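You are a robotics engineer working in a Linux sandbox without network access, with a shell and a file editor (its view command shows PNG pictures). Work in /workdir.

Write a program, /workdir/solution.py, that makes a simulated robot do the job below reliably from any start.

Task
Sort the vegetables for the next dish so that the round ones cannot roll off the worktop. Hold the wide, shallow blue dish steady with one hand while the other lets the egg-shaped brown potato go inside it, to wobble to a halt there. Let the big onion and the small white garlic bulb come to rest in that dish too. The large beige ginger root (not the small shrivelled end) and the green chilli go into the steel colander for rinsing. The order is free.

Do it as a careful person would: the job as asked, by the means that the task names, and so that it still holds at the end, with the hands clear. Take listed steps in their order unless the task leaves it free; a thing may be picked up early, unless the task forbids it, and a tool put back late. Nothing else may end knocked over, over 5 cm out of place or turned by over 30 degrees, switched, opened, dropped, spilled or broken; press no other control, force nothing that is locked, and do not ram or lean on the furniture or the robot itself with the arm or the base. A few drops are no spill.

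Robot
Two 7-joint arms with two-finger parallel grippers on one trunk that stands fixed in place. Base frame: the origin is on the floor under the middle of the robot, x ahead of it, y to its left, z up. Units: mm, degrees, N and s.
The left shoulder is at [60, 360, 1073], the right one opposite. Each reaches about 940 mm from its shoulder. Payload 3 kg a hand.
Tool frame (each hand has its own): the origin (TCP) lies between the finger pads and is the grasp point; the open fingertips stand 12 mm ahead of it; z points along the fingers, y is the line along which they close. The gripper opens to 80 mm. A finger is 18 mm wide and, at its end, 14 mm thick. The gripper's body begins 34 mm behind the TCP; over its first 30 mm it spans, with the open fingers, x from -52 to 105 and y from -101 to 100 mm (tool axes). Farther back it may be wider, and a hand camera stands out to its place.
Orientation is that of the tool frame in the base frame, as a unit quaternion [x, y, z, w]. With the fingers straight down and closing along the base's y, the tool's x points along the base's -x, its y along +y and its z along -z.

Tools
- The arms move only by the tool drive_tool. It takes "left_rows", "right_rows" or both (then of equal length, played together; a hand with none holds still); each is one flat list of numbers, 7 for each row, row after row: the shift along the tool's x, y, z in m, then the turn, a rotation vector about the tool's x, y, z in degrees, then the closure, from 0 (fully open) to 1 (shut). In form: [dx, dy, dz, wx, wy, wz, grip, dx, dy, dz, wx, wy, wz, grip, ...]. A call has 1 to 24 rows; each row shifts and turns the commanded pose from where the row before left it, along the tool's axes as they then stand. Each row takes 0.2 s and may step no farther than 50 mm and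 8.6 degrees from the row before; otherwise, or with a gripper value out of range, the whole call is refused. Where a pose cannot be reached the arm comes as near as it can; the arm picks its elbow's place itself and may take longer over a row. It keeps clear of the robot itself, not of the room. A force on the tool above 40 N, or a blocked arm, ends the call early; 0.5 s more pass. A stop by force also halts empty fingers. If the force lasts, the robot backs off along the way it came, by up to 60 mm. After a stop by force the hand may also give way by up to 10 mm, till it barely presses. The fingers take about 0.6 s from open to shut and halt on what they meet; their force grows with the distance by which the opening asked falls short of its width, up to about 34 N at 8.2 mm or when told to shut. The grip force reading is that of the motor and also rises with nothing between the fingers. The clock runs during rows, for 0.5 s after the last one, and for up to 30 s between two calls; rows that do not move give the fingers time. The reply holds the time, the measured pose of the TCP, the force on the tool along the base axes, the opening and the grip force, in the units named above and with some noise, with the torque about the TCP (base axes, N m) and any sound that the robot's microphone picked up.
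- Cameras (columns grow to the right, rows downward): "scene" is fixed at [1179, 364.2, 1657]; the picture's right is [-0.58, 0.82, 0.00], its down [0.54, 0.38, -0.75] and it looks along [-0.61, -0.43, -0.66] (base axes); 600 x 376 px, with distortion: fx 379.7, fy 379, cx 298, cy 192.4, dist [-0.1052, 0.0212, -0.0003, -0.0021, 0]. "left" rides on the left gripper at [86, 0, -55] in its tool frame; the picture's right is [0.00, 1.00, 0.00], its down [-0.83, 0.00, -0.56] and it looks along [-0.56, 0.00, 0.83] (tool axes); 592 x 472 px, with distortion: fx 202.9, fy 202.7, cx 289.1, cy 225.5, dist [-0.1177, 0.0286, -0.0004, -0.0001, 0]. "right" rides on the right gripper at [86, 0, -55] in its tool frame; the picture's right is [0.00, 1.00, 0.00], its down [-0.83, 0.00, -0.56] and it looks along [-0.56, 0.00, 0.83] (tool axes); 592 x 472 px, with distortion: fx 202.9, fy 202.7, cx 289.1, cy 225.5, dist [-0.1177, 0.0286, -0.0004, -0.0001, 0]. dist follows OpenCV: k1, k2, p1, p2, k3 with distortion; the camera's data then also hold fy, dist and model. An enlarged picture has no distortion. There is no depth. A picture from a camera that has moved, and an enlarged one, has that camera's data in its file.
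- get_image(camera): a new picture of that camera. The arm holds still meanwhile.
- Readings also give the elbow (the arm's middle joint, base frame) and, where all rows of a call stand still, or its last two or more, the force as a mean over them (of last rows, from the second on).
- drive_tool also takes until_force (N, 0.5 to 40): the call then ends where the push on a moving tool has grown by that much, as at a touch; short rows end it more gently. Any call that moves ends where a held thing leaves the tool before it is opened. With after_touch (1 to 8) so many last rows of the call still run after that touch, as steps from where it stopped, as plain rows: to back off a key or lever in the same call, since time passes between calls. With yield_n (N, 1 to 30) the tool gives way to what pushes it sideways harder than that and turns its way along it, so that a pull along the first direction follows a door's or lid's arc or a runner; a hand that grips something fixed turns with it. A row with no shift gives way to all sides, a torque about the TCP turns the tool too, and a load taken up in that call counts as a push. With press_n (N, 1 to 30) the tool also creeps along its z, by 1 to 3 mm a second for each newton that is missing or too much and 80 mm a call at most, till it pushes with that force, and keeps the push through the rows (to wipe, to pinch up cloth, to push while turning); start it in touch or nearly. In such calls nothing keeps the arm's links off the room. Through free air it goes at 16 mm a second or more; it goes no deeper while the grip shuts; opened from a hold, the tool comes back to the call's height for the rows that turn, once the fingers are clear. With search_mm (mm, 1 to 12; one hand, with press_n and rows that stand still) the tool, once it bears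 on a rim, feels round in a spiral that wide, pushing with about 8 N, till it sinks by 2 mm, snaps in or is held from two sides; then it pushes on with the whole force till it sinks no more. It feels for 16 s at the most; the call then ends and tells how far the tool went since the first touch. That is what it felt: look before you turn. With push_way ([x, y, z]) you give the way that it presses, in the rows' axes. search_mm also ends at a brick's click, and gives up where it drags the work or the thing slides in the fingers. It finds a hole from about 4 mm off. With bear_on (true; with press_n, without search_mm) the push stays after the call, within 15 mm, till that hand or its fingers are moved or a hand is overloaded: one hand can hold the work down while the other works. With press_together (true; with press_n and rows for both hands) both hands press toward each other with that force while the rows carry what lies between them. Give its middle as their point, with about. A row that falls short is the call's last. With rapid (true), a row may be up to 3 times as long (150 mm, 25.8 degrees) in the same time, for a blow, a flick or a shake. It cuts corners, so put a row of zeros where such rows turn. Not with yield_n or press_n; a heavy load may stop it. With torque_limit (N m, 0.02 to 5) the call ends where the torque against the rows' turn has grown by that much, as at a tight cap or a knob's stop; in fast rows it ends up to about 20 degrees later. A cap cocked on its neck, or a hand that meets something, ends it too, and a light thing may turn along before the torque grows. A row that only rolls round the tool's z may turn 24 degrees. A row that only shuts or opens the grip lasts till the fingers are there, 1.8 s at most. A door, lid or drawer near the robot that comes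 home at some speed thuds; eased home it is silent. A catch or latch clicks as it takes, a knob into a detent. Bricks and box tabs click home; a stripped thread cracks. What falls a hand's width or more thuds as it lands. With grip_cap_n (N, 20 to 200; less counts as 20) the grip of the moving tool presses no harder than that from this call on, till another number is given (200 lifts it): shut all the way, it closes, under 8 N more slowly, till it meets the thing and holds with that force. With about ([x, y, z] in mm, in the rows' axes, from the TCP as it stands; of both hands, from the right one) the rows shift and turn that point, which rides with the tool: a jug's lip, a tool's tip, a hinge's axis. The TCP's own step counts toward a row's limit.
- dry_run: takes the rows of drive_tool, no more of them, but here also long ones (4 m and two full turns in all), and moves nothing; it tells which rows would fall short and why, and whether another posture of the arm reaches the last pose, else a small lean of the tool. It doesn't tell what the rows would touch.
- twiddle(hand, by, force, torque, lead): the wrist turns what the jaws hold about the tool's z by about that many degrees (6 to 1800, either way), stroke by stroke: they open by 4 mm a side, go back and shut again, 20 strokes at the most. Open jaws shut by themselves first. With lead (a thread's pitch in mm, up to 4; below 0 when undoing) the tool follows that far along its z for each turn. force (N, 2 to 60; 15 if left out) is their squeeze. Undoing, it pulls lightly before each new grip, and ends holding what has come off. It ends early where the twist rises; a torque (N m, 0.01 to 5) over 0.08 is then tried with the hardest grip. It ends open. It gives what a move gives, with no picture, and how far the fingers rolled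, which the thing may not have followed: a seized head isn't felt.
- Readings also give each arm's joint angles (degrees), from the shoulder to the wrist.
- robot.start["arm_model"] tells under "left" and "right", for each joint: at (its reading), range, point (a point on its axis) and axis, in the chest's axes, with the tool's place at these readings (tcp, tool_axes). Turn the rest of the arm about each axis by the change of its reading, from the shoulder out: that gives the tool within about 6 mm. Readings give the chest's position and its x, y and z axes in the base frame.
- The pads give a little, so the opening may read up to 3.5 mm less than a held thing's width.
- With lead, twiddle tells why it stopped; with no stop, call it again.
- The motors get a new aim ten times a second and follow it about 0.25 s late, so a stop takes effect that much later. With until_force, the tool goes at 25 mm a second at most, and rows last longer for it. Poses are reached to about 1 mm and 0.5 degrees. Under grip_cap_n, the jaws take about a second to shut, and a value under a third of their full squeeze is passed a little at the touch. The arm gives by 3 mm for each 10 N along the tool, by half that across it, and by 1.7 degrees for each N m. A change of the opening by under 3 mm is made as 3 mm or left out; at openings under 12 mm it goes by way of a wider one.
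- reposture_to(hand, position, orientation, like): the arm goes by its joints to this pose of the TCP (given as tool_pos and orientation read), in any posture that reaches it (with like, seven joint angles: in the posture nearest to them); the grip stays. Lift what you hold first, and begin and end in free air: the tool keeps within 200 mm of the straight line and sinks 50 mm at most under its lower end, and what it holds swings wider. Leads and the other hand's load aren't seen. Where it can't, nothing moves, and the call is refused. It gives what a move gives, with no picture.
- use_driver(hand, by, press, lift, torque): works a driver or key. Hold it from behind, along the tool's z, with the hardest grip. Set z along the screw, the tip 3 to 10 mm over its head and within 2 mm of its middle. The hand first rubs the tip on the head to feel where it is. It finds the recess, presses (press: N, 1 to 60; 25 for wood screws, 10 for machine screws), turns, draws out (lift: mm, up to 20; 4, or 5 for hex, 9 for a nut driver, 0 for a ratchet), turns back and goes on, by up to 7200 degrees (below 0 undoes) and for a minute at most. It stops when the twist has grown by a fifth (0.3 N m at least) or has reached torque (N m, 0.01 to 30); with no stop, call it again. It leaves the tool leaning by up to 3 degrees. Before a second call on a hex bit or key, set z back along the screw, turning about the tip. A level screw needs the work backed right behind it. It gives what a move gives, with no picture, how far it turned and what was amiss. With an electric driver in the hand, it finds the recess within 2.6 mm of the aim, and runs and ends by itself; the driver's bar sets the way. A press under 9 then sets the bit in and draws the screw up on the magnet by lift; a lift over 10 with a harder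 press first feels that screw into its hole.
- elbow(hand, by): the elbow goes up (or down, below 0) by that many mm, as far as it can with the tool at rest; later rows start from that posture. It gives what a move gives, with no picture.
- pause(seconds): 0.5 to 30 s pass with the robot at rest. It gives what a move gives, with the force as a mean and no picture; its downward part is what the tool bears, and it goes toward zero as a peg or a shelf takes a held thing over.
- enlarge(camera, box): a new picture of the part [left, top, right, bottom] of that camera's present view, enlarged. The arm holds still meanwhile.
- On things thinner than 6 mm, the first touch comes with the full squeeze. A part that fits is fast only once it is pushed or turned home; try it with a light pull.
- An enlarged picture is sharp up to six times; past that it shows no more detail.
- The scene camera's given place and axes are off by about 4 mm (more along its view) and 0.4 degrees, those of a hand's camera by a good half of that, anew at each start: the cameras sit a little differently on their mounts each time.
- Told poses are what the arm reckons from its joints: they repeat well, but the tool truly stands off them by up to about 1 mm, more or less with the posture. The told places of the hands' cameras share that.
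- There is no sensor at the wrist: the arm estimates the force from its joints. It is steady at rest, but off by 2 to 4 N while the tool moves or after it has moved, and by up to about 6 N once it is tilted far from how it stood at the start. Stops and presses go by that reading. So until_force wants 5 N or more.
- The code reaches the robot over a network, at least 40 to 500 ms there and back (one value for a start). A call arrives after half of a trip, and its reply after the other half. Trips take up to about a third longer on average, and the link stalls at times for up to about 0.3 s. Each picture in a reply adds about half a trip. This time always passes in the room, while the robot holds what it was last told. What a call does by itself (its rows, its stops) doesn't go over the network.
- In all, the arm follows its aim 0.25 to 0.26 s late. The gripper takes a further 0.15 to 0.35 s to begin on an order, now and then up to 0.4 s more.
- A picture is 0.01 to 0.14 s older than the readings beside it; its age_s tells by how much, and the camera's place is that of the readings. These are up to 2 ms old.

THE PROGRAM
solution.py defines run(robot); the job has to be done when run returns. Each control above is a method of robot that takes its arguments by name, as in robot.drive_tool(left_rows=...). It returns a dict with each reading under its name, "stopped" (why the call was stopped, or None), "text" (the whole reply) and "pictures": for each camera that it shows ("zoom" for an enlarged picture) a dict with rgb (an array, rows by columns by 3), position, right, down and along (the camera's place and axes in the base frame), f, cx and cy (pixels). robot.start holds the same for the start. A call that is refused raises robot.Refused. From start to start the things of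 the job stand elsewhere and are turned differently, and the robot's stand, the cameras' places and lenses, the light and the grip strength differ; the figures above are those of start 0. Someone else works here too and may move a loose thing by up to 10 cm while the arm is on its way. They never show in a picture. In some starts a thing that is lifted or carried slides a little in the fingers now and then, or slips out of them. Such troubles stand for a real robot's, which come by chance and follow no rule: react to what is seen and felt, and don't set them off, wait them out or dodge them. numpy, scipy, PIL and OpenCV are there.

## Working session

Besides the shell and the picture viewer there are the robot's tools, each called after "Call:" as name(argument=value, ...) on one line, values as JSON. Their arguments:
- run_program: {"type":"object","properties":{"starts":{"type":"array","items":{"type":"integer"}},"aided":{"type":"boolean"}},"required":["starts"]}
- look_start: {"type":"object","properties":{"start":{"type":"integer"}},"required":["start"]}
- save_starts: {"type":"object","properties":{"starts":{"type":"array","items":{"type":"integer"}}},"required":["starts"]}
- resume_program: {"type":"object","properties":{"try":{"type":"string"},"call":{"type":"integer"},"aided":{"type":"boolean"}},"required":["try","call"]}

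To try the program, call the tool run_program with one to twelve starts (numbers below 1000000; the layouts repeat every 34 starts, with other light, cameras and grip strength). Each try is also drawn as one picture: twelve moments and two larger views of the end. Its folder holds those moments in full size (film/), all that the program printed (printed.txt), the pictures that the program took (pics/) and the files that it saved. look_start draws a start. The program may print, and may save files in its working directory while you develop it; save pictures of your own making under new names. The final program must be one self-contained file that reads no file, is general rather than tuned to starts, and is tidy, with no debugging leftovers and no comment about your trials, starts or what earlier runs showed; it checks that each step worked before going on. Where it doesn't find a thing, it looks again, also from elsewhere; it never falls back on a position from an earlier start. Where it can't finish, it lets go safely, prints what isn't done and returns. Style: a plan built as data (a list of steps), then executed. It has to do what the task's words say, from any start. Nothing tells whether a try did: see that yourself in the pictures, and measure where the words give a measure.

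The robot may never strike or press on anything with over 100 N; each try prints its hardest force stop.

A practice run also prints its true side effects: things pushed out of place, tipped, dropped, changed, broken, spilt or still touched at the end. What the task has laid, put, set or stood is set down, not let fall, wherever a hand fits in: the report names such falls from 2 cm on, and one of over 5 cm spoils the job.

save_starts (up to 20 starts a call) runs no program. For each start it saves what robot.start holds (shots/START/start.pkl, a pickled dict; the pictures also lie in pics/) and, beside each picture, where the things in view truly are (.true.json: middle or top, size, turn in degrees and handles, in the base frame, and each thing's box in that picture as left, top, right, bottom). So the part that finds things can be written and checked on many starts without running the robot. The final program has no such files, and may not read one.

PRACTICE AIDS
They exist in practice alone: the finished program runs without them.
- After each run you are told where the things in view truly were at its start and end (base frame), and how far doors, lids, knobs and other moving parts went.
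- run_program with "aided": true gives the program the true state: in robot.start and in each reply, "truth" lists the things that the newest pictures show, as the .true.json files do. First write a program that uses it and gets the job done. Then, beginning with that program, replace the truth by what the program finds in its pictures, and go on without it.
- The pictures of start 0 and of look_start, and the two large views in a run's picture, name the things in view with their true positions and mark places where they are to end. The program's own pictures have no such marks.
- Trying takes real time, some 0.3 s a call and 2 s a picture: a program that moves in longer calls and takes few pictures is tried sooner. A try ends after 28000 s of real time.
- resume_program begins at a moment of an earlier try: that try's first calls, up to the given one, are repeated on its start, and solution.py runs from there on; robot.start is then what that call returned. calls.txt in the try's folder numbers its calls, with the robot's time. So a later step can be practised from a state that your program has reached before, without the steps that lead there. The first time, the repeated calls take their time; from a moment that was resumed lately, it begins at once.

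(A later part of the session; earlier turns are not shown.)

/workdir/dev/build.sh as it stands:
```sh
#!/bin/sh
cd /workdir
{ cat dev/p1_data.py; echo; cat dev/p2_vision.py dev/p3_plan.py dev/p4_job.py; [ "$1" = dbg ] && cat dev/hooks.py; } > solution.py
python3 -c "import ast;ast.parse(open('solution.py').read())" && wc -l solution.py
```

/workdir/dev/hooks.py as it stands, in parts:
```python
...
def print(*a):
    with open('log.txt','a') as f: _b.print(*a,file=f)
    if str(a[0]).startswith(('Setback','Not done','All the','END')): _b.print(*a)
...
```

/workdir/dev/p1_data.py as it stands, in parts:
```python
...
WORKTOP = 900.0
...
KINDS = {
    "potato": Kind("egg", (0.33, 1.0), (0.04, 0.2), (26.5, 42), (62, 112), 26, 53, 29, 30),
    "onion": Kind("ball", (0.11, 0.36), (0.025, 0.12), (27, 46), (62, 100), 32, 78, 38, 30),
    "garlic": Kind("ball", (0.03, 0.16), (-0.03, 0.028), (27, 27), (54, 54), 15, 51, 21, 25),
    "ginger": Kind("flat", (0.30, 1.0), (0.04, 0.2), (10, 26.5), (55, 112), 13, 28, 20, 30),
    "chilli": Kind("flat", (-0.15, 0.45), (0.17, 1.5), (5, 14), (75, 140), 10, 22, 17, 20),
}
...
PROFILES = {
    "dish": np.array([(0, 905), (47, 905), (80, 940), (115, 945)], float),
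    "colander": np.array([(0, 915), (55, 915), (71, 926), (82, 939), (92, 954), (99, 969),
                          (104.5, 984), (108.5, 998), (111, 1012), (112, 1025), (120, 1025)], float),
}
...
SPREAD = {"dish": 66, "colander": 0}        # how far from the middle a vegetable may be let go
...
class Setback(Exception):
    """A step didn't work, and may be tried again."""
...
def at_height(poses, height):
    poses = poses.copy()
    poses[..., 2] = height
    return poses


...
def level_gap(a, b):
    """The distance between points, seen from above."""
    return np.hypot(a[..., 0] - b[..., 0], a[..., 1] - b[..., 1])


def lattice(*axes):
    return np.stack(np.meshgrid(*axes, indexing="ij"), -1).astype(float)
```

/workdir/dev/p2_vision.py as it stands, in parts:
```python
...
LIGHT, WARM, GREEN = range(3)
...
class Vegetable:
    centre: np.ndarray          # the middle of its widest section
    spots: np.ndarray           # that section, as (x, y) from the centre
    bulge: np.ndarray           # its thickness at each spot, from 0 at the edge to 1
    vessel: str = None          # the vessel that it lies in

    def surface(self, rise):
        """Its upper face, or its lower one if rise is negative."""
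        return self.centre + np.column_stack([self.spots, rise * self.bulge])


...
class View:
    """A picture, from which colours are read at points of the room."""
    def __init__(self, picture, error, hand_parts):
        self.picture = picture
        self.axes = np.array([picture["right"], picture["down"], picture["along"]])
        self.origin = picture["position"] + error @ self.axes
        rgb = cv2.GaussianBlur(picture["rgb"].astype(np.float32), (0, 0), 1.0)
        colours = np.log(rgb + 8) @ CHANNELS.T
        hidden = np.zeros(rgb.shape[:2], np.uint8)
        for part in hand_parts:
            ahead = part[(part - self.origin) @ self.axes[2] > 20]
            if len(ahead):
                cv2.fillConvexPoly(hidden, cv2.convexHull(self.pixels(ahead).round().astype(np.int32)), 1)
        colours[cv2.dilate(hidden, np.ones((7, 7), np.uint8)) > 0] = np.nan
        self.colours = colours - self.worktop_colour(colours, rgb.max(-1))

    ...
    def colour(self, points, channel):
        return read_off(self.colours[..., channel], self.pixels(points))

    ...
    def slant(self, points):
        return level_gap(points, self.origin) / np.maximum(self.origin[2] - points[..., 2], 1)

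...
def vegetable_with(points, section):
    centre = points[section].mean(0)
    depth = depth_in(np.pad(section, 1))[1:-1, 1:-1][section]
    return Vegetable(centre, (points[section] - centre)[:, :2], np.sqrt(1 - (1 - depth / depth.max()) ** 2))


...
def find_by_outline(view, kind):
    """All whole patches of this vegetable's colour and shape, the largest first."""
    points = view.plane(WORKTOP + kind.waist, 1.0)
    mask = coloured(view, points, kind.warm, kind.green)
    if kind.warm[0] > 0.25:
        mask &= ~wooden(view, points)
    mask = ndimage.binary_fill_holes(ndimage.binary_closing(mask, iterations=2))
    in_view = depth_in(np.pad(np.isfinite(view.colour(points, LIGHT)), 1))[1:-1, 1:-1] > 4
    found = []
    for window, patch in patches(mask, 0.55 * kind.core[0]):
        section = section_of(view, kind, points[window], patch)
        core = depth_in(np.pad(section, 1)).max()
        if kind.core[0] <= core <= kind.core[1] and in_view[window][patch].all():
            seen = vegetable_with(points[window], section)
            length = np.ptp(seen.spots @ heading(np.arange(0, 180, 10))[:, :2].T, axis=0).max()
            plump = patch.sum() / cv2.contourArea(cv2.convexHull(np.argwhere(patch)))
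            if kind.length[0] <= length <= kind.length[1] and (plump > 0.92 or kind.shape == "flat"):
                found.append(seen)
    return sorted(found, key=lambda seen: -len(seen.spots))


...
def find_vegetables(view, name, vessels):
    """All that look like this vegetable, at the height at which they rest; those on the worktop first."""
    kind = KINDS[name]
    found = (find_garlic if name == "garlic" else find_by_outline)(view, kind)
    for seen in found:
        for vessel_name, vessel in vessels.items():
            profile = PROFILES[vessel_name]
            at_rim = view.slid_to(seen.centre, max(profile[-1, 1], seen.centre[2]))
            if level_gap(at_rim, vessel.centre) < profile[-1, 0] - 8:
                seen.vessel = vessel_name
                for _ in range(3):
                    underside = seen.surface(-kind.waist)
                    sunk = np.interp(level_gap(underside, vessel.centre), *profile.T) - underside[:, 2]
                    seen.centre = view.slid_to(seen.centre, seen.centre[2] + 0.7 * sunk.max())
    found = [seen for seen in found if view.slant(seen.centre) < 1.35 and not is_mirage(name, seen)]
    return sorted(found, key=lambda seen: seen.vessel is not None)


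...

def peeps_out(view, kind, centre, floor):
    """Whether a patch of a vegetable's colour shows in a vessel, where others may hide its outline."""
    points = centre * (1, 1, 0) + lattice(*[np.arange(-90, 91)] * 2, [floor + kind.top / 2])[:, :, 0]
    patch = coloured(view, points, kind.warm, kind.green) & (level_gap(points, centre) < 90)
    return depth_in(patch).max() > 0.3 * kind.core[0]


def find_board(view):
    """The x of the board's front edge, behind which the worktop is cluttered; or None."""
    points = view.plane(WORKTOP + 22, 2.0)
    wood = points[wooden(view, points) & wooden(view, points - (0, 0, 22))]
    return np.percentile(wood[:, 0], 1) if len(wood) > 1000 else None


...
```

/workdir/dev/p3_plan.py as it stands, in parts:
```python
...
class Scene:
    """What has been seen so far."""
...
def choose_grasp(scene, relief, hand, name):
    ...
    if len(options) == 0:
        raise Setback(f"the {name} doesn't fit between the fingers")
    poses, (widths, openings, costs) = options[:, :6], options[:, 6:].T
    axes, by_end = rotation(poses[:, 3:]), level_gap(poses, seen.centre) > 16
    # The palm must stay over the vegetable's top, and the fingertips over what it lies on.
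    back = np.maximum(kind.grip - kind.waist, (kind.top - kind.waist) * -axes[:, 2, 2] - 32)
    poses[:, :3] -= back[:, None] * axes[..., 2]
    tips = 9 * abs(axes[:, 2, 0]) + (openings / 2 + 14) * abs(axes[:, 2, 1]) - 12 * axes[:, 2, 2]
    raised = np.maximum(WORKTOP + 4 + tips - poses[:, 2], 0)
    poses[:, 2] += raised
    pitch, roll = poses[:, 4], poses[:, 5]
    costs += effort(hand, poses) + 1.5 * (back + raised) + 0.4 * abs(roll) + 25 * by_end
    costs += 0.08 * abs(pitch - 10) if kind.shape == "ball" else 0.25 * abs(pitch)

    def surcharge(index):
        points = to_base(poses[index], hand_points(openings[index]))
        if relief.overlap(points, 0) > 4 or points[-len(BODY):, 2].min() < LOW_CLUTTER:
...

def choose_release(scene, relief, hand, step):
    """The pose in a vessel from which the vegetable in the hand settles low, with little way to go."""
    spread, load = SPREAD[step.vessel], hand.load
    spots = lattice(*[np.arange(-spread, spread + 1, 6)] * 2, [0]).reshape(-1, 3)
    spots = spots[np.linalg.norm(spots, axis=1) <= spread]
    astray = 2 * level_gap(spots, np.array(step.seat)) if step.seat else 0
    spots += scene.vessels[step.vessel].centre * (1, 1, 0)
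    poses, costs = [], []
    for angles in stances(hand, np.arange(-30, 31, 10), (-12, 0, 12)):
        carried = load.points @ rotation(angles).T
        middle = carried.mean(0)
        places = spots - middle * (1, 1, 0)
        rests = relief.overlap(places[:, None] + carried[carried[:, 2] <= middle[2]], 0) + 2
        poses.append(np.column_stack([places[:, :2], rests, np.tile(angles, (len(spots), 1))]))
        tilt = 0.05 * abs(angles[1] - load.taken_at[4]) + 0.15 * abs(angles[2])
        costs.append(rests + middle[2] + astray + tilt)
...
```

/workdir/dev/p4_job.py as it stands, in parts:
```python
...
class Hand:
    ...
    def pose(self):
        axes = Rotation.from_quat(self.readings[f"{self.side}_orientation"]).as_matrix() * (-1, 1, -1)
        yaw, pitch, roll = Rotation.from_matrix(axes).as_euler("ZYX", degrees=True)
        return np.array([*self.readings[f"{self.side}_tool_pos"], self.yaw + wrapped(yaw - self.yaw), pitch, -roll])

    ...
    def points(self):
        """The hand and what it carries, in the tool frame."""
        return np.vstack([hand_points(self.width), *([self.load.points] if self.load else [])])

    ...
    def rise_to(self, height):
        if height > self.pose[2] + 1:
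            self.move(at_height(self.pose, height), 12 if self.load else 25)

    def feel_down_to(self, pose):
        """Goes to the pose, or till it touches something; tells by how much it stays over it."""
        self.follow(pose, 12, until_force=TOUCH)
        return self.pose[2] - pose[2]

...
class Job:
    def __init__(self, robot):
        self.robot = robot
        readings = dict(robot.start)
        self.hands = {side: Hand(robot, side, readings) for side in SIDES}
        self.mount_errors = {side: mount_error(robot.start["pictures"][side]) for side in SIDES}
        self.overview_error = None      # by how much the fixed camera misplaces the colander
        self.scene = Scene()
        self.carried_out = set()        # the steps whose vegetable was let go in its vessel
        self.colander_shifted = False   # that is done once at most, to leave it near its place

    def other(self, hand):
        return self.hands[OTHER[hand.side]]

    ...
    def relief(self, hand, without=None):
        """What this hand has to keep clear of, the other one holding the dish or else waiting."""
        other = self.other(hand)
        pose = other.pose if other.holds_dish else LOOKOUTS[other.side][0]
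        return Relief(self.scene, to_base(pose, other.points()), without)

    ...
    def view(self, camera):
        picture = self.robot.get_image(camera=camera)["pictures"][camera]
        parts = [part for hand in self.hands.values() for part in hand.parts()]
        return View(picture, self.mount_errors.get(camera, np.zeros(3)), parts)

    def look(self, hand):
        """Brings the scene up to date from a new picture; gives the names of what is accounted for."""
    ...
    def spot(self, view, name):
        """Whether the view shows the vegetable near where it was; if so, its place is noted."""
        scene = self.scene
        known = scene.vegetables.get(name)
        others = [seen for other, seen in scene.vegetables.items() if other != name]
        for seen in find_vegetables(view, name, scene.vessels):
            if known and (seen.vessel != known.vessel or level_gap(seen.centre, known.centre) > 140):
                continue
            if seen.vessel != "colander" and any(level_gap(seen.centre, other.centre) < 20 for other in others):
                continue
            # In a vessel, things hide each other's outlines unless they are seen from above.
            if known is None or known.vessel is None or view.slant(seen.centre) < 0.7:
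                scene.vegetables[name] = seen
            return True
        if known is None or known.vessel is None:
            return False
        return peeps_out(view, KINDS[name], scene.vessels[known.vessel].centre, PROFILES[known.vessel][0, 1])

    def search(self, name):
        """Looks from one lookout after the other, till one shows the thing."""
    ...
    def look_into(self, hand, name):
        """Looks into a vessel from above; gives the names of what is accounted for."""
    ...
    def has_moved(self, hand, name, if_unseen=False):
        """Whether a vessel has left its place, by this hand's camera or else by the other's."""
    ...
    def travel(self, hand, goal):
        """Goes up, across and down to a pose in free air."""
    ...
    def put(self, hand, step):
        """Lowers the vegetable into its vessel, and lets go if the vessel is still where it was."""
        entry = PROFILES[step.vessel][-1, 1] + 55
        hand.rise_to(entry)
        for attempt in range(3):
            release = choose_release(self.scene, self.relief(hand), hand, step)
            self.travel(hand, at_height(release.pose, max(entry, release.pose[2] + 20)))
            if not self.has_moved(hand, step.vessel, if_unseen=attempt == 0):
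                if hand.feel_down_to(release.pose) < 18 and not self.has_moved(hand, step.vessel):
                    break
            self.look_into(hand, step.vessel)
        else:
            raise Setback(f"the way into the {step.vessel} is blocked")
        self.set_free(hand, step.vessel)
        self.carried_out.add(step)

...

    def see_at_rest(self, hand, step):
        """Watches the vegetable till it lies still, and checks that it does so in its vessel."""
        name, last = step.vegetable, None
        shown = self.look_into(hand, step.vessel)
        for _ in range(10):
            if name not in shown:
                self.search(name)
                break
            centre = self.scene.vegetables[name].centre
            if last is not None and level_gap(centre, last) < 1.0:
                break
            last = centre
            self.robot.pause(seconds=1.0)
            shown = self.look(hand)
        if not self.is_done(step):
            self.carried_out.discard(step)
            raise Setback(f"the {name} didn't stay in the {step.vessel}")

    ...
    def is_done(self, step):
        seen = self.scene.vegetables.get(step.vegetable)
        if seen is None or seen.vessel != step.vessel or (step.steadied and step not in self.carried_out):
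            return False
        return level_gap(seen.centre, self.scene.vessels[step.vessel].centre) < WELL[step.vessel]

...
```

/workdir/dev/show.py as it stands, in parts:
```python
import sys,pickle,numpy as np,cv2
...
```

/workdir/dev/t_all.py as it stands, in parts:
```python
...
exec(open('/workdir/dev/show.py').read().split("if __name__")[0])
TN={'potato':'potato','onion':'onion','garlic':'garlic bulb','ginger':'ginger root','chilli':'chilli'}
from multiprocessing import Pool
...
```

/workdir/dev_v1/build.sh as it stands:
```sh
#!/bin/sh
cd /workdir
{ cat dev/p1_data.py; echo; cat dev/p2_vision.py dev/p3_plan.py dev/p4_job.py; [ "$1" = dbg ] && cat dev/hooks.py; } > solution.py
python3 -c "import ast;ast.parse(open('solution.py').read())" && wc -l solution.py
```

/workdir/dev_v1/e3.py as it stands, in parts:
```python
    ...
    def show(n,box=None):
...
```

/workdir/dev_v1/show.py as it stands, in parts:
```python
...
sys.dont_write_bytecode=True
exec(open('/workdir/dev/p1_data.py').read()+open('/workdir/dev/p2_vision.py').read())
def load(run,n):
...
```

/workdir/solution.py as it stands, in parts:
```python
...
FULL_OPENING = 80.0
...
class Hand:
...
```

View /workdir/view/o.png

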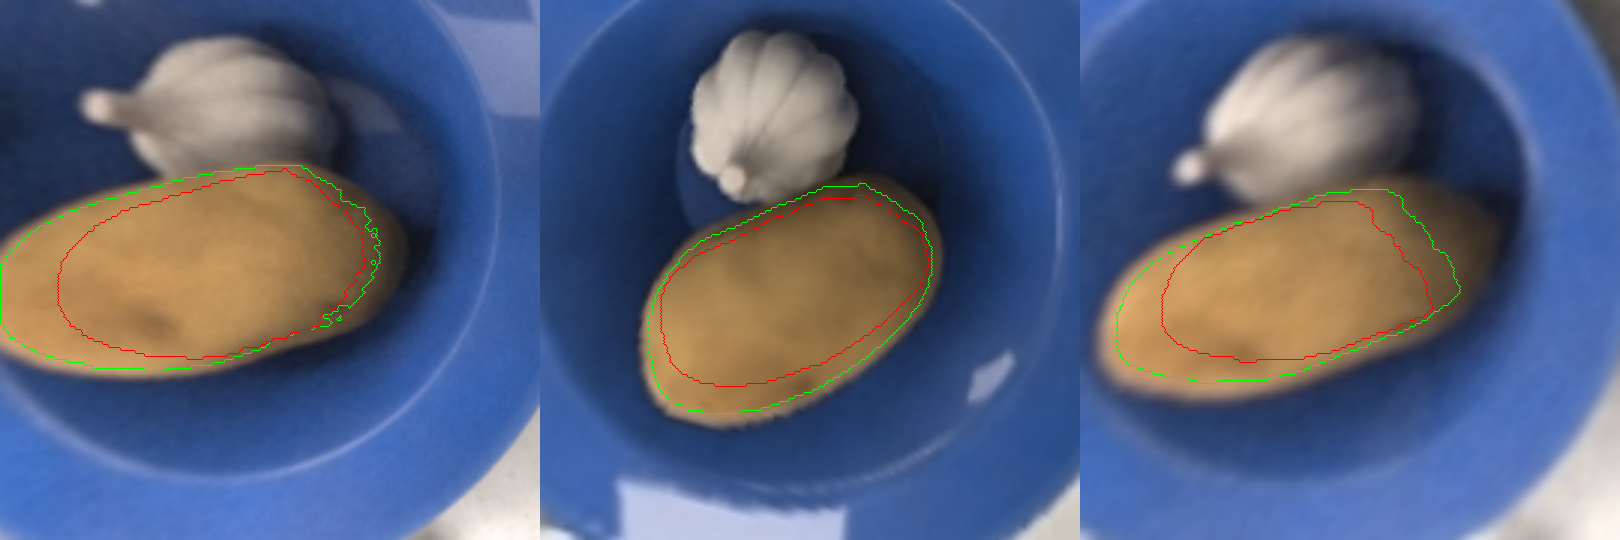

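```bash
cd /workdir && python3 - <<'EOF'
p='dev/p2_vision.py'; s=open(p).read()
old='''    vessel: str = None          # the vessel that it lies in
'''
new='''    core: float                 # the radius of the largest circle in the section
    vessel: str = None          # the vessel that it lies in
'''
assert old in s; s=s.replace(old,new)
old='''    return Vegetable(centre, (points[section] - centre)[:, :2], np.sqrt(1 - (1 - depth / depth.max()) ** 2))
'''
new='''    bulge = np.sqrt(1 - (1 - depth / depth.max()) ** 2)
    return Vegetable(centre, (points[section] - centre)[:, :2], bulge, depth.max())
'''
assert old in s; s=s.replace(old,new)
old='''        if kind.core[0] <= core <= kind.core[1] and in_view[window][patch].all():
'''
new='''        if 0.75 * kind.core[0] <= core <= kind.core[1] and in_view[window][patch].all():
'''
assert old in s; s=s.replace(old,new)
old=s[s.index("    found = [seen for seen in found if view.slant(seen.centre) < 1.35"):s.index("def peeps_out")]
new='''    found = [seen for seen in found if view.slant(seen.centre) < 1.35 and is_credible(name, seen)]
    return sorted(found, key=lambda seen: seen.vessel is not None)


def is_credible(name, seen):
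    """In the dish a thing may lie on its narrow side. The colander gleams like garlic and mirrors brown."""
    if seen.vessel == "colander" and (name == "garlic" or seen.centre[2] > 975):
        return False
    return seen.vessel == "dish" or seen.core >= KINDS[name].core[0]


'''
s=s.replace(old,new)
open(p,'w').write(s)
EOF
cat > dev/t_dish.py <<'EOF'
import sys,glob,os; sys.path.insert(0,'/workdir/dev')
exec(open('/workdir/dev/show.py').read().split("if __name__")[0])
TN={'potato':'potato','onion':'onion','garlic':'garlic bulb'}
from multiprocessing import Pool
def one(f):
    run=f.split('/')[-2]; n=int(os.path.basename(f)[1:-4]); out=[]
    view,tr,ves=load(run,n)
    if view.origin[2]>1500 or view.origin[2]<1050 or 'serving dish' not in tr: return out
    d=np.array(tr['serving dish']['centre'],float)
    names=[k for k,m in TN.items() if m in tr and level_gap(np.array(tr[m]['centre']),d)<80 and tr[m]['centre'][2]<985]
    if not names or view.slant(d)>1.3: return out
    for name in names:
        c=np.array(tr[TN[name]]['centre'],float)
        f=[s for s in find_vegetables(view,name,ves) if s.vessel=='dish']
        out.append((run,n,name,len(names),float(view.slant(c)),float(level_gap(f[0].centre,c)) if f else np.nan,float(f[0].core) if f else np.nan))
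    return out
if __name__=='__main__':
    files=sorted(sum([glob.glob(f'/workdir/runs/{p}*/v*.pkl') for p in sys.argv[1:]],[]))
    rows=sum(Pool(2).map(one,files),[]); pickle.dump(rows,open('/tmp/dish_rows.pkl','wb'))
    for name,k in (('garlic',1),('garlic',2),('garlic',3),('potato',2),('potato',3),('onion',3)):
        for lo,hi in ((0,.4),(.4,.7),(.7,.9),(.9,1.1),(1.1,1.35)):
            e=np.array([r[5] for r in rows if r[2]==name and r[3]==k and lo<=r[4]<hi])
            if len(e): print(name,k,lo,hi,'n',len(e),'found',np.isfinite(e).sum(),'err',np.nanpercentile(e,[50,90,100]).round(0) if np.isfinite(e).any() else '')
EOF
export OMP_NUM_THREADS=1; time python3 dev/t_dish.py 014 015 016 018
```

```text
garlic 1 0 0.4 n 41 found 41 err [2. 3. 5.]
garlic 1 0.4 0.7 n 6 found 6 err [3. 5. 5.]
garlic 1 0.7 0.9 n 20 found 16 err [ 2.  8. 10.]
garlic 1 0.9 1.1 n 44 found 30 err [ 5. 10. 12.]
garlic 1 1.1 1.35 n 11 found 8 err [ 6. 12. 12.]
garlic 2 0 0.4 n 23 found 19 err [5. 6. 8.]
garlic 2 0.4 0.7 n 19 found 12 err [ 6.  8. 10.]
garlic 2 0.7 0.9 n 6 found 4 err [3. 3. 4.]
garlic 2 0.9 1.1 n 46 found 34 err [ 6. 12. 33.]
garlic 2 1.1 1.35 n 19 found 16 err [ 7. 15. 17.]
garlic 3 0 0.4 n 50 found 50 err [ 7. 13. 15.]
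garlic 3 0.4 0.7 n 18 found 10 err [7. 9. 9.]
garlic 3 0.7 0.9 n 5 found 2 err [2. 3. 3.]
garlic 3 0.9 1.1 n 13 found 6 err [5. 6. 7.]
garlic 3 1.1 1.35 n 13 found 0 err 
potato 2 0 0.4 n 17 found 16 err [3. 5. 5.]
potato 2 0.4 0.7 n 15 found 8 err [3. 5. 6.]
potato 2 0.7 0.9 n 33 found 22 err [ 9. 11. 12.]
potato 2 0.9 1.1 n 25 found 17 err [ 8. 11. 21.]
potato 2 1.1 1.35 n 24 found 7 err [11. 13. 13.]
potato 3 0 0.4 n 50 found 49 err [3. 5. 6.]
potato 3 0.4 0.7 n 13 found 6 err [6. 9. 9.]
potato 3 0.7 0.9 n 6 found 0 err 
potato 3 0.9 1.1 n 13 found 3 err [8. 8. 8.]
potato 3 1.1 1.35 n 17 found 0 err 
onion 3 0 0.4 n 49 found 49 err [3. 8. 9.]
onion 3 0.4 0.7 n 14 found 7 err [13. 15. 15.]
onion 3 0.7 0.9 n 6 found 2 err [13. 13. 13.]
onion 3 0.9 1.1 n 10 found 5 err [11. 13. 13.]
onion 3 1.1 1.35 n 18 found 0 err 
real	0m43.117s
user	1m14.385s
sys	0m7.424s
```

```bash
cd /workdir && cat > dev/t_rest.py <<'EOF'
import sys,glob,os; sys.path.insert(0,'/workdir/dev')
exec(open('/workdir/dev/show.py').read().split("if __name__")[0])
np.set_printoptions(precision=3,suppress=True,linewidth=200)
rows=[]
for d in sorted(sum([glob.glob(f'/workdir/runs/{p}*') for p in sys.argv[1:]],[])):
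    run=d.split('/')[-1]; last=None
    for n in range(1,len(glob.glob(d+'/v*.pkl'))+1):
        p,err,parts,tr,ves=pickle.load(open(f'{d}/v{n:02d}.pkl','rb'))
        if last is not None and np.linalg.norm(np.array(p['position'])-last[0])<1 and p['position'][2]<1500:
            a,ta,_=load(run,n-1); b,tb,ves=load(run,n)
            name=min(ves,key=lambda k:b.slant(ves[k].centre))
            pts=ves[name].centre*(1,1,0)+lattice(*[np.arange(-70,71,2)]*2,[940])[:,:,0]
            dw=abs(a.colour(pts,WARM)-b.colour(pts,WARM)); 
            sh=abs(a.colour(pts,WARM)-b.colour(pts+(2,0,0),WARM))
            mv=max([np.linalg.norm(np.subtract(ta[k]['centre'],tb[k]['centre'])) for k in ta if k in tb and k in('potato','onion','garlic bulb','chilli','ginger root')]+[0])
            rows.append((name=='dish',mv,np.nanmax(dw),(dw>0.2).sum(),(dw>0.3).sum(),(sh>0.2).sum(),(sh>0.3).sum()))
        last=(np.array(p['position']),)
r=np.array(rows,float)
for k in (0,1):
    m=r[r[:,0]==k]; print('dish' if k else 'col',len(m)); print(np.percentile(m[:,1:],[0,50,90,100],axis=0))
print(r[r[:,3]>3])
EOF
python3 dev/t_rest.py 013 014_start17 014_start18 014_start19 016 018
```

```text
col 48
[[ 0.     0.018  0.     0.     0.     0.   ]
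 [ 0.     0.043  0.     0.     0.     0.   ]
 [ 0.     0.075  0.     0.    30.1    0.   ]
 [ 0.     0.138  0.     0.    72.     3.   ]]
dish 73
[[  0.      0.038   0.      0.    103.     55.   ]
 [  0.      0.092   0.      0.    274.    155.   ]
 [  0.      0.155   0.      0.    361.6   221.8  ]
 [  1.414   0.367  57.     13.    411.    256.   ]]
[[  1.      1.414   0.367  57.     13.    389.    225.   ]]
```

```bash
cd /workdir && python3 - <<'EOF'
p='dev/p2_vision.py'; s=open(p).read()
old='''def find_board(view):'''
new='''def stirs(earlier, later, centre):
    """Whether anything in a vessel has moved between two pictures from one place."""
    points = centre * (1, 1, 0) + lattice(*[np.arange(-70, 71, 2)] * 2, [WORKTOP + 40])
    return (abs(later.colour(points, WARM) - earlier.colour(points, WARM)) > 0.2).sum() > 10


def find_board(view):'''
assert old in s; s=s.replace(old,new); open(p,'w').write(s)

p='dev/p4_job.py'; s=open(p).read()
old=s[s.index("            if known and (seen.vessel != known.vessel"):s.index("        if known is None or known.vessel is None:\n            return False")]
new='''            if known and (seen.vessel != known.vessel or level_gap(seen.centre, known.centre) > 140):
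                continue
            if seen.vessel != "colander" and any(level_gap(seen.centre, other.centre) < 20 for other in others):
                continue
            # In a vessel things hide each other, so a slanted view corrects only what is clearly off.
            slanted = known and known.vessel and view.slant(seen.centre) > 0.7
            if not slanted or level_gap(seen.centre, known.centre) > 15:
                scene.vegetables[name] = seen
            return True
'''
s=s.replace(old,new)
old=s[s.index("    def see_at_rest("):s.index("        if not self.is_done(step):\n            self.carried_out.discard")]
new='''    def see_at_rest(self, hand, step):
        """Watches the vegetable till it lies still, and checks that it does so in its vessel."""
        name, shown = step.vegetable, self.look_into(hand, step.vessel)
        for _ in range(10):
            earlier = self.latest_view
            self.robot.pause(seconds=1.0)
            shown = self.look(hand)
            if not stirs(earlier, self.latest_view, self.scene.vessels[step.vessel].centre):
                break
        if name not in shown:
            self.search(name)
'''
new=new.replace("        name, shown = step.vegetable, self.look_into(hand, step.vessel)\n","        self.look_into(hand, step.vessel)\n").replace("if name not in shown:\n            self.search(name)","if step.vegetable not in shown:\n            self.search(step.vegetable)")
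s=s.replace(old,new).replace('''raise Setback(f"the {name} didn't stay in the {step.vessel}")''','''raise Setback(f"the {step.vegetable} didn't stay in the {step.vessel}")''')
old='''        return View(picture, self.mount_errors.get(camera, np.zeros(3)), parts)
'''
new='''        self.latest_view = View(picture, self.mount_errors.get(camera, np.zeros(3)), parts)
        return self.latest_view
'''
assert old in s; s=s.replace(old,new)
old='''        self.scene = Scene()
'''
new='''        self.latest_view = None
        self.scene = Scene()
'''
assert old in s; s=s.replace(old,new)
old=s[s.index("        entry = PROFILES[step.vessel][-1, 1] + 55"):s.index("            self.look_into(hand, step.vessel)\n        else:")]
new='''        entry, tried = PROFILES[step.vessel][-1, 1] + 55, []
        hand.rise_to(entry)
        for attempt in range(3):
            release = choose_release(self.scene, self.relief(hand), hand, step, tried)
            self.travel(hand, at_height(release.pose, max(entry, release.pose[2] + 20)))
            if not self.has_moved(hand, step.vessel, if_unseen=attempt == 0):
                if hand.feel_down_to(release.pose) > 18:
                    tried.append(release.pose)
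                elif not self.has_moved(hand, step.vessel):
                    break
'''
s=s.replace(old,new)
open(p,'w').write(s)

p='dev/p3_plan.py'; s=open(p).read()
old=s[s.index("def choose_release("):s.index("    poses, costs = [], []")]
new='''def choose_release(scene, relief, hand, step, blocked):
    """The pose in a vessel from which the vegetable in the hand settles low, off those found blocked."""
    spread, load = SPREAD[step.vessel], hand.load
    spots = lattice(*[np.arange(-spread, spread + 1, 6)] * 2, [0]).reshape(-1, 3)
    spots = spots[np.linalg.norm(spots, axis=1) <= spread]
    astray = 2 * level_gap(spots, np.array(step.seat)) if step.seat else 0
    spots += scene.vessels[step.vessel].centre * (1, 1, 0)
    astray += sum(60 * (level_gap(spots, pose) < 30) for pose in blocked)
'''
s=s.replace(old,new).replace("WORKTOP + 4 + tips","WORKTOP + 3 + tips")
open(p,'w').write(s)
p='dev/p4_job.py'; s=open(p).read()
s=s.replace("entry, tried =","entry, blocked =").replace("hand, step, tried)","hand, step, blocked)").replace("tried.append(","blocked.append(")
open(p,'w').write(s)
p='dev/p1_data.py'; s=open(p).read()
old='(75, 140), 10, 22, 17, 20)'; assert old in s
open(p,'w').write(s.replace(old,'(75, 140), 10, 22, 16, 20)'))
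EOF
dev/build.sh dbg; grep -n "set_free\|blocked" dev/p4_job.py | head; grep -c . runs/018_start41/calls.txt; grep -n "LOOK v38" -A8 runs/018_start41/log.txt | cut -c1-100
```

```text
1452 solution.py
353:            self.set_free(hand)
371:        entry, blocked = PROFILES[step.vessel][-1, 1] + 55, []
374:            release = choose_release(self.scene, self.relief(hand), hand, step, blocked)
378:                    blocked.append(release.pose)
383:            raise Setback(f"the way into the {step.vessel} is blocked")
384:        self.set_free(hand, step.vessel)
387:    def set_free(self, hand, vessel_name=None):
422:            self.set_free(hand)
291
146:LOOK v38 left dish~[-0.2  1.2] garlic@dis~[2.4 2.2] potato@dis~[-17.4  27.6]
147-  #115 t225.5 l n24  -> [ 691.1  242.4 1166.5   -4.7    7.4    2.1] w79.9 g0.1 F[1.0, -2.3, 1.2]
148-  #116 t226.6 l n2  -> [ 688.7  249.5 1169.7    0.6    8.1   -0. ] w79.9 g0.1 F[0.2, -1.8, 1.6] 
149-  #117 t228.2 r n1  -> [ 722.  -144.7  943.   -10.1   -0.1  -30. ] w66.2 g0.1 F[-0.5, -1.8, -0.4
150-  #118 t230.5 r n7  -> [ 722.7 -145.  1065.2  -10.2   -0.3  -29.9] w66.2 g0.1 F[0.7, -2.5, -0.4]
151-  #119 t232.2 r n1  -> [ 722.6 -144.9 1064.9  -10.2   -0.2  -30. ] w79.9 g0.0 F[0.2, -2.6, -0.3]
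152-  #120 t234.7 r n8  -> [ 715.1  -43.5 1091.2  -15.    -9.8    0.1] w79.9 g0.0 F[-0.3, -0.9, 0.2]
153-LOOK v39 right dish~[-0.8 -0.5] garlic@dis~[ 0.2 -1.3] potato@dis~[-17.9  25.8]
154-== Step(vegetable='onion', vessel='dish', seat=None, steadied=False)
```

```bash
cd /workdir && cat > dev/gremlin.py <<'EOF'

_SCEN={(732,308):('potato',.4),(650,357):('potato',1.0),(604,435):('onion',.1),(606,363):('onion',.6),(678,113):('garlic',.6),(650,251):('potato',.7)}
_drive=Hand.drive; _FIRED=[]
def _gdrive(self,steps,**o):
    t=[t for t in self.robot.start['truth'] if t['name']=='potato'][0]['centre']
    name,frac=_SCEN[(round(t[0]),round(t[1]))]
    if self.load and self.load.name==name and not _FIRED and len(steps)>=9 and not o and np.abs(np.asarray(steps)[:,:2]).sum()>0.1:
        _FIRED.append(1); k=max(int(frac*len(steps)),1); _drive(self,steps[:k]); print('END? gremlin drops',name,'at',self.pose)
        self.opening=FULL_OPENING; _drive(self,np.zeros((1,6))); self.opening=0.0; _drive(self,np.zeros((1,6))); return 'gremlin'
    return _drive(self,steps,**o)
Hand.drive=_gdrive
EOF
dev/build.sh dbg && cat dev/gremlin.py >> solution.py
```

```text
1452 solution.py
```

Call:
run_program(starts=[68,69,70,71,72,73], aided=true)

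```text
start 68: the program ran to its end; ended at 372 s after 194 calls; force stops 0; side effects: none; picture: runs/019_start68/film.png
truly, at the start (base frame, mm): potato middle [732.0, 308.0, 926.0], turned -3.0 degrees; serving dish middle [640.0, -50.0, 922.0], turned -90.0 degrees; onion middle [568.0, 232.0, 939.0], turned -20.0 degrees; garlic bulb middle [633.0, 110.0, 926.0], turned -78.0 degrees; ginger root middle [710.0, -256.0, 914.0], turned 15.0 degrees; colander middle [630.0, -480.0, 962.0], turned -90.0 degrees; chilli middle [560.0, -240.0, 911.0], turned -90.0 degrees
truly, at the end (base frame, mm): potato middle [645.0, -18.0, 951.0], turned 28.0 degrees; serving dish middle [639.0, -54.0, 922.0], turned -89.0 degrees; onion middle [665.0, -75.0, 947.0], turned -89.0 degrees; garlic bulb middle [614.0, -68.0, 933.0], turned -16.0 degrees; ginger root middle [628.0, -467.0, 946.0], turned 21.0 degrees; colander middle [630.0, -480.0, 962.0], turned -90.0 degrees; chilli middle [636.0, -481.0, 933.0], turned -176.0 degrees; middle burner knob middle [827.0, -350.0, 917.0], turned to 0.0 degrees (shut 0.0, open 170.0); whole chayote middle [890.0, 170.0, 952.0], turned -150.0 degrees; left burner knob middle [827.0, -230.0, 917.0], turned to 0.0 degrees (shut 0.0, open 170.0); whole chayote middle [950.0, 290.0, 955.0], turned -65.0 degrees; kitchen scale tare button middle [845.0, 443.0, 919.0], slid to -0.0 (shut 0.0, open 2.0); wooden board middle [930.0, 215.0, 911.0], turned -88.0 degrees; red silicone spatula middle [943.0, -449.0, 912.0], turned -82.0 degrees; kitchen scale middle [930.0, 500.0, 909.0], turned -89.0 degrees; turner middle [940.0, -15.0, 910.0], turned 0.0 degrees
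truly, parts that move: middle burner knob turns from 0 (shut) to 170 (open) degrees: 0 at the start, 0 to 0 on the way, 0 at the end; left burner knob turns from 0 (shut) to 170 (open) degrees: 0 at the start, 0 to 0 on the way, 0 at the end; kitchen scale tare button slides from 0 (shut) to 2 (open) mm: -0 at the start, -0 to -0 on the way, -0 at the end; store cupboard door turns from 0 (shut) to 108 (open) degrees: 0 at the start, 0 to 0 on the way, 0 at the end; right burner knob turns from 0 (shut) to 170 (open) degrees: 0 at the start, 0 to 0 on the way, 0 at the end
END? gremlin drops potato at [ 722.3  256.7 1000.1  -31.9   -3.     8.7]
Setback: the potato slipped out of the left hand
All the vegetables are sorted.
END potato r36 z951 garlic r29 z933 onion r33 z947

start 69: the program ran to its end; ended at 321 s after 170 calls; force stops 0; side effects: none; picture: runs/019_start69/film.png
truly, at the start (base frame, mm): potato middle [650.0, 357.0, 926.0], turned -48.0 degrees; serving dish middle [690.0, -100.0, 922.0], turned -90.0 degrees; onion middle [784.0, 378.0, 939.0], turned 95.0 degrees; garlic bulb middle [688.0, 150.0, 926.0], turned 132.0 degrees; ginger root middle [780.0, -328.0, 914.0], turned -173.0 degrees; colander middle [680.0, -530.0, 962.0], turned -90.0 degrees; chilli middle [649.0, -305.0, 911.0], turned -127.0 degrees
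truly, at the end (base frame, mm): potato middle [693.0, -59.0, 944.0], turned -72.0 degrees; serving dish middle [689.0, -102.0, 922.0], turned -90.0 degrees; onion middle [710.0, -124.0, 948.0], turned 172.0 degrees; garlic bulb middle [660.0, -115.0, 933.0], turned 152.0 degrees; ginger root middle [684.0, -527.0, 949.0], turned -140.0 degrees; colander middle [680.0, -530.0, 962.0], turned -90.0 degrees; chilli middle [681.0, -525.0, 933.0], turned -92.0 degrees; middle burner knob middle [877.0, -400.0, 917.0], turned to 0.0 degrees (shut 0.0, open 170.0); left burner knob middle [877.0, -280.0, 917.0], turned to 0.0 degrees (shut 0.0, open 170.0); whole chayote middle [940.0, 120.0, 952.0], turned -150.0 degrees; kitchen scale tare button middle [895.0, 393.0, 919.0], slid to -0.0 (shut 0.0, open 2.0); whole chayote middle [1000.0, 240.0, 955.0], turned -65.0 degrees; wooden board middle [980.0, 165.0, 911.0], turned -88.0 degrees; red silicone spatula middle [993.0, -499.0, 912.0], turned -82.0 degrees; kitchen scale middle [980.0, 450.0, 909.0], turned -89.0 degrees
truly, parts that move: kitchen scale tare button slides from 0 (shut) to 2 (open) mm: -0 at the start, -0 to -0 on the way, -0 at the end; middle burner knob turns from 0 (shut) to 170 (open) degrees: 0 at the start, 0 to 0 on the way, 0 at the end; left burner knob turns from 0 (shut) to 170 (open) degrees: 0 at the start, 0 to 0 on the way, 0 at the end; store cupboard door turns from 0 (shut) to 108 (open) degrees: 0 at the start, 0 to 0 on the way, 0 at the end; right burner knob turns from 0 (shut) to 170 (open) degrees: 0 at the start, 0 to 0 on the way, 0 at the end
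END? gremlin drops potato at [703.2 -26.2 999.3 -89.9 -29.9   0.3]
Setback: the potato slipped out of the left hand
Setback: no pose is free and within reach
Setback: no pose is free and within reach
Setback: no pose is free and within reach
Setback: no pose is free and within reach
Setback: no pose is free and within reach
Not done: the potato isn't in the dish.
END potato r43 z944 garlic r32 z933 onion r30 z948

start 70: the program ran to its end; ended at 370 s after 193 calls; force stops 0; side effects: none; picture: runs/019_start70/film.png
truly, at the start (base frame, mm): potato middle [604.0, 435.0, 926.0], turned 94.0 degrees; serving dish middle [690.0, 0.0, 922.0], turned -90.0 degrees; onion middle [773.0, 306.0, 939.0], turned 27.0 degrees; garlic bulb middle [589.0, 186.0, 926.0], turned 40.0 degrees; ginger root middle [740.0, -200.0, 914.0], turned -90.0 degrees; colander middle [680.0, -430.0, 962.0], turned -90.0 degrees; chilli middle [620.0, -220.0, 911.0], turned 146.0 degrees
truly, at the end (base frame, mm): potato middle [718.0, 1.0, 934.0], turned 90.0 degrees; serving dish middle [690.0, -2.0, 922.0], turned -90.0 degrees; onion middle [664.0, 35.0, 962.0], turned -24.0 degrees; garlic bulb middle [664.0, -16.0, 932.0], turned 30.0 degrees; ginger root middle [674.0, -427.0, 943.0], turned -71.0 degrees; colander middle [680.0, -430.0, 962.0], turned -90.0 degrees; chilli middle [694.0, -429.0, 933.0], turned 98.0 degrees; middle burner knob middle [877.0, -300.0, 917.0], turned to 0.0 degrees (shut 0.0, open 170.0); whole chayote middle [940.0, 220.0, 952.0], turned -150.0 degrees; left burner knob middle [877.0, -180.0, 917.0], turned to 0.0 degrees (shut 0.0, open 170.0); wooden board middle [980.0, 265.0, 911.0], turned -88.0 degrees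; whole chayote middle [1000.0, 340.0, 955.0], turned -65.0 degrees; kitchen scale tare button middle [895.0, 493.0, 919.0], slid to -0.0 (shut 0.0, open 2.0); red silicone spatula middle [993.0, -399.0, 912.0], turned -82.0 degrees; turner middle [990.0, 35.0, 910.0], turned 0.0 degrees
truly, parts that move: middle burner knob turns from 0 (shut) to 170 (open) degrees: 0 at the start, 0 to 0 on the way, 0 at the end; left burner knob turns from 0 (shut) to 170 (open) degrees: 0 at the start, 0 to 0 on the way, 0 at the end; kitchen scale tare button slides from 0 (shut) to 2 (open) mm: -0 at the start, -0 to -0 on the way, -0 at the end; store cupboard door turns from 0 (shut) to 108 (open) degrees: 0 at the start, 0 to 0 on the way, 0 at the end; right burner knob turns from 0 (shut) to 170 (open) degrees: 0 at the start, 0 to 0 on the way, 0 at the end
Setback: the ginger slipped out of the right hand
END? gremlin drops onion at [ 770.9  304.4 1000.5   79.1   29.8    0.1]
Setback: the onion slipped out of the left hand
All the vegetables are sorted.
END potato r28 z934 garlic r30 z932 onion r45 z962

start 71: the program ran to its end; ended at 365 s after 172 calls; force stops 0; side effects: none; picture: runs/019_start71/film.png
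truly, at the start (base frame, mm): potato middle [606.0, 363.0, 926.0], turned 150.0 degrees; serving dish middle [640.0, -50.0, 922.0], turned -90.0 degrees; onion middle [741.0, 265.0, 939.0], turned 176.0 degrees; garlic bulb middle [753.0, 132.0, 926.0], turned 81.0 degrees; ginger root middle [717.0, -231.0, 914.0], turned 149.0 degrees; colander middle [630.0, -480.0, 962.0], turned -90.0 degrees; chilli middle [619.0, -244.0, 911.0], turned -87.0 degrees
truly, at the end (base frame, mm): potato middle [671.0, -68.0, 938.0], turned 75.0 degrees; serving dish middle [640.0, -52.0, 922.0], turned -90.0 degrees; onion middle [628.0, -12.0, 958.0], turned 24.0 degrees; garlic bulb middle [615.0, -66.0, 932.0], turned 71.0 degrees; ginger root middle [636.0, -490.0, 945.0], turned 171.0 degrees; colander middle [630.0, -480.0, 962.0], turned -90.0 degrees; chilli middle [625.0, -470.0, 932.0], turned 10.0 degrees; middle burner knob middle [827.0, -350.0, 917.0], turned to 0.0 degrees (shut 0.0, open 170.0); whole chayote middle [890.0, 171.0, 952.0], turned -150.0 degrees; left burner knob middle [827.0, -230.0, 917.0], turned to 0.0 degrees (shut 0.0, open 170.0); whole chayote middle [950.0, 290.0, 955.0], turned -65.0 degrees; kitchen scale tare button middle [845.0, 444.0, 919.0], slid to -0.0 (shut 0.0, open 2.0); wooden board middle [930.0, 215.0, 911.0], turned -88.0 degrees; red silicone spatula middle [943.0, -449.0, 912.0], turned -82.0 degrees; kitchen scale middle [930.0, 500.0, 909.0], turned -89.0 degrees; turner middle [940.0, -15.0, 910.0], turned 0.0 degrees
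truly, parts that move: middle burner knob turns from 0 (shut) to 170 (open) degrees: 0 at the start, 0 to 0 on the way, 0 at the end; left burner knob turns from 0 (shut) to 170 (open) degrees: 0 at the start, 0 to 0 on the way, 0 at the end; kitchen scale tare button slides from 0 (shut) to 2 (open) mm: -0 at the start, -0 to -0 on the way, -0 at the end; right burner knob turns from 0 (shut) to 170 (open) degrees: 0 at the start, 0 to 0 on the way, 0 at the end; store cupboard door turns from 0 (shut) to 108 (open) degrees: 0 at the start, 0 to 0 on the way, 0 at the end
END? gremlin drops onion at [697.4 167.7 999.4  20.5  14.2   9.8]
Setback: the onion slipped out of the left hand
All the vegetables are sorted.
END potato r35 z938 garlic r29 z932 onion r42 z958

start 72: the program ran to its end; ended at 310 s after 172 calls; force stops 0; side effects: none; picture: runs/019_start72/film.png
truly, at the start (base frame, mm): potato middle [678.0, 113.0, 926.0], turned -73.0 degrees; serving dish middle [691.0, -86.0, 922.0], turned -178.0 degrees; onion middle [704.0, 344.0, 939.0], turned -30.0 degrees; garlic bulb middle [823.0, 186.0, 926.0], turned 0.0 degrees; ginger root middle [818.0, -310.0, 914.0], turned -58.0 degrees; colander middle [697.0, -596.0, 962.0], turned 94.0 degrees; chilli middle [665.0, -266.0, 911.0], turned 1.0 degrees
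truly, at the end (base frame, mm): potato middle [716.0, -77.0, 936.0], turned -68.0 degrees; serving dish middle [691.0, -88.0, 922.0], turned -176.0 degrees; onion middle [652.0, -48.0, 967.0], turned -124.0 degrees; garlic bulb middle [666.0, -104.0, 923.0], turned 1.0 degrees; ginger root middle [691.0, -605.0, 948.0], turned 155.0 degrees; colander middle [697.0, -596.0, 962.0], turned 94.0 degrees; chilli middle [695.0, -597.0, 933.0], turned 35.0 degrees; middle burner knob middle [927.0, -400.0, 917.0], turned to 0.0 degrees (shut 0.0, open 170.0); left burner knob middle [927.0, -280.0, 917.0], turned to 0.0 degrees (shut 0.0, open 170.0); kitchen scale tare button middle [945.0, 393.0, 919.0], slid to -0.0 (shut 0.0, open 2.0); whole chayote middle [990.0, 120.0, 952.0], turned -150.0 degrees; whole chayote middle [1050.0, 240.0, 955.0], turned -65.0 degrees; wooden board middle [1030.0, 165.0, 911.0], turned -88.0 degrees
truly, parts that move: kitchen scale tare button slides from 0 (shut) to 2 (open) mm: -0 at the start, -0 to -0 on the way, -0 at the end; middle burner knob turns from 0 (shut) to 170 (open) degrees: 0 at the start, 0 to 0 on the way, 0 at the end; left burner knob turns from 0 (shut) to 170 (open) degrees: 0 at the start, 0 to 0 on the way, 0 at the end; store cupboard door turns from 0 (shut) to 108 (open) degrees: 0 at the start, 0 to 0 on the way, 0 at the end; right burner knob turns from 0 (shut) to 170 (open) degrees: 0 at the start, 0 to 0 on the way, 0 at the end
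END? gremlin drops garlic at [ 725.    21.2 1000.   -12.9   -3.7    6.7]
Setback: the garlic slipped out of the left hand
All the vegetables are sorted.
END potato r27 z936 garlic r30 z923 onion r56 z967

start 73: the program ran to its end; ended at 322 s after 188 calls; force stops 0; side effects: none; picture: runs/019_start73/film.png
truly, at the start (base frame, mm): potato middle [650.0, 251.0, 926.0], turned 6.0 degrees; serving dish middle [632.0, -45.0, 922.0], turned 1.0 degrees; onion middle [693.0, 393.0, 939.0], turned -21.0 degrees; garlic bulb middle [792.0, 310.0, 926.0], turned -97.0 degrees; ginger root middle [716.0, -222.0, 914.0], turned 178.0 degrees; colander middle [680.0, -480.0, 962.0], turned -90.0 degrees; chilli middle [581.0, -239.0, 911.0], turned -81.0 degrees; left burner knob middle [877.0, -230.0, 917.0], turned to 0.0 degrees (shut 0.0, open 170.0); middle burner knob middle [877.0, -350.0, 917.0], turned to 0.0 degrees (shut 0.0, open 170.0)
truly, at the end (base frame, mm): potato middle [655.0, -35.0, 934.0], turned -71.0 degrees; serving dish middle [632.0, -47.0, 922.0], turned 1.0 degrees; onion middle [621.0, -91.0, 960.0], turned -58.0 degrees; garlic bulb middle [601.0, -49.0, 933.0], turned -84.0 degrees; ginger root middle [671.0, -469.0, 944.0], turned -113.0 degrees; colander middle [680.0, -480.0, 962.0], turned -90.0 degrees; chilli middle [687.0, -472.0, 933.0], turned -91.0 degrees; middle burner knob middle [877.0, -350.0, 917.0], turned to 0.0 degrees (shut 0.0, open 170.0); whole chayote middle [940.0, 170.0, 952.0], turned -150.0 degrees; left burner knob middle [877.0, -230.0, 917.0], turned to 0.0 degrees (shut 0.0, open 170.0); kitchen scale tare button middle [895.0, 443.0, 919.0], slid to -0.0 (shut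 0.0, open 2.0); whole chayote middle [1000.0, 290.0, 955.0], turned -65.0 degrees; wooden board middle [980.0, 215.0, 911.0], turned -88.0 degrees; red silicone spatula middle [993.0, -449.0, 912.0], turned -82.0 degrees
truly, parts that move: left burner knob turns from 0 (shut) to 170 (open) degrees: 0 at the start, 0 to 0 on the way, 0 at the end; middle burner knob turns from 0 (shut) to 170 (open) degrees: 0 at the start, 0 to 0 on the way, 0 at the end; kitchen scale tare button slides from 0 (shut) to 2 (open) mm: -0 at the start, -0 to -0 on the way, -0 at the end; right burner knob turns from 0 (shut) to 170 (open) degrees: 0 at the start, 0 to 0 on the way, 0 at the end; store cupboard door turns from 0 (shut) to 108 (open) degrees: 0 at the start, 0 to 0 on the way, 0 at the end
END? gremlin drops potato at [649.9 173.8 999.9 -57.7  -7.8   8.8]
Setback: the potato slipped out of the left hand
All the vegetables are sorted.
END potato r26 z934 garlic r31 z933 onion r45 z960
```

```bash
cd /workdir && awk '/gremlin/{f=1} f' runs/019_start69/log.txt | sed 's/ j\[.*el[-0-9]*//' | grep -vE "^  #|SCENE" | cut -c1-150 | head -24; python3 dev/t_dbg.py 019_start69 potato $(grep -A12 gremlin runs/019_start69/log.txt | grep -o "LOOK v[0-9]*" | head -1 | cut -c7-)
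```

```text
END? gremlin drops potato at [703.2 -26.2 999.3 -89.9 -29.9   0.3]
Setback: the potato slipped out of the left hand
   truth moved potato [650. 357. 926.] [692. -60. 944.] tilt 39
   truth moved garlic [ 673. -102.  932.] [ 664. -118.  933.] tilt 5
LOOK v37 left dish~[-2.5 -1.5] garlic@dis~[ 0.1 -8.6] onion~[-1.6 -2.3]
LOOK v38 right chilli@col~[ 2.3 -2. ] colander~[0.  0.2] dish~[ 1.  -1.2] garlic@dis~[ 3.6 -8.4] ginger@col~[  1.8 -14.2] potato@dis~[ -1.7 -10.5]
== Step(vegetable='potato', vessel='dish', seat=None, steadied=True)
choose_grasp left ['potato'] [688.9 -70.1 957.8 -85.  -10.    0. ] open 80 cost 19.7 w 57.919927748857305  (0.1s)
choose_grasp right ['potato'] [689.1 -70.5 957.8  90.    0.    0. ] open 77 cost 15.5 w 58.0  (0.1s)
Setback: no pose is free and within reach
LOOK v40 left dish~[-2.5 -1.2] garlic@dis~[ 0.1 -8.4] onion~[-1.5 -2.1] potato@dis~[ -5.2 -10.5]
LOOK v41 right chilli@col~[ 2.3 -2. ] colander~[0.  0.2] dish~[ 1.  -1.2] garlic@dis~[ 3.6 -8.4] ginger@col~[  1.9 -14.2] potato@dis~[ -1.7 -10.5]
== Step(vegetable='potato', vessel='dish', seat=None, steadied=True)
choose_grasp left ['potato'] [688.9 -70.1 957.8 -85.  -10.    0. ] open 80 cost 19.7 w 57.919927748857305  (0.1s)
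choose_grasp right ['potato'] [689.1 -70.5 957.8  90.    0.    0. ] open 77 cost 15.5 w 58.0  (0.1s)
Setback: no pose is free and within reach
LOOK v43 left dish~[-2.5 -1.2] garlic@dis~[ 0.1 -8.4] onion~[-1.6 -2.3] potato@dis~[ -5.2 -10.5]
LOOK v44 right chilli@col~[ 2.3 -2. ] colander~[0.  0.2] dish~[ 1.  -1.2] garlic@dis~[ 3.6 -8.4] ginger@col~[  2.  -13.8] potato@dis~[ -1.7 -10.5]
== Step(vegetable='onion', vessel='dish', seat=None, steadied=False)
choose_grasp left ['onion'] [782.4 371.7 938.8 -90.   30.    0. ] open 80 cost 15.9 w 73.40063821227085  (0.0s)
choose_grasp left ['onion'] [782.4 371.7 938.8 -90.   30.    0. ] open 80 cost 15.9 w 73.40063821227085  (0.0s)
LOOK v46 left onion~[-0.2  1.5]
choose_grasp left ['onion'] [783.8 375.5 938.8 -90.   30.    0. ] open 80 cost 13.4 w 73.96016417739683  (0.0s)
LOOK v47 left onion~[-0.2  1.7]Traceback (most recent call last):
  File "/workdir/dev/t_dbg.py", line 27, in <module>
    Image.fromarray(np.hstack(tiles)).save('/workdir/view/o.png')
                    ~~~~~~~~~^^^^^^^
    return _nx.concatenate(arrs, 1, dtype=dtype, casting=casting)
           ~~~~~~~~~~~~~~~^^^^^^^^^^^^^^^^^^^^^^^^^^^^^^^^^^^^^^^
ValueError: need at least one array to concatenate
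```

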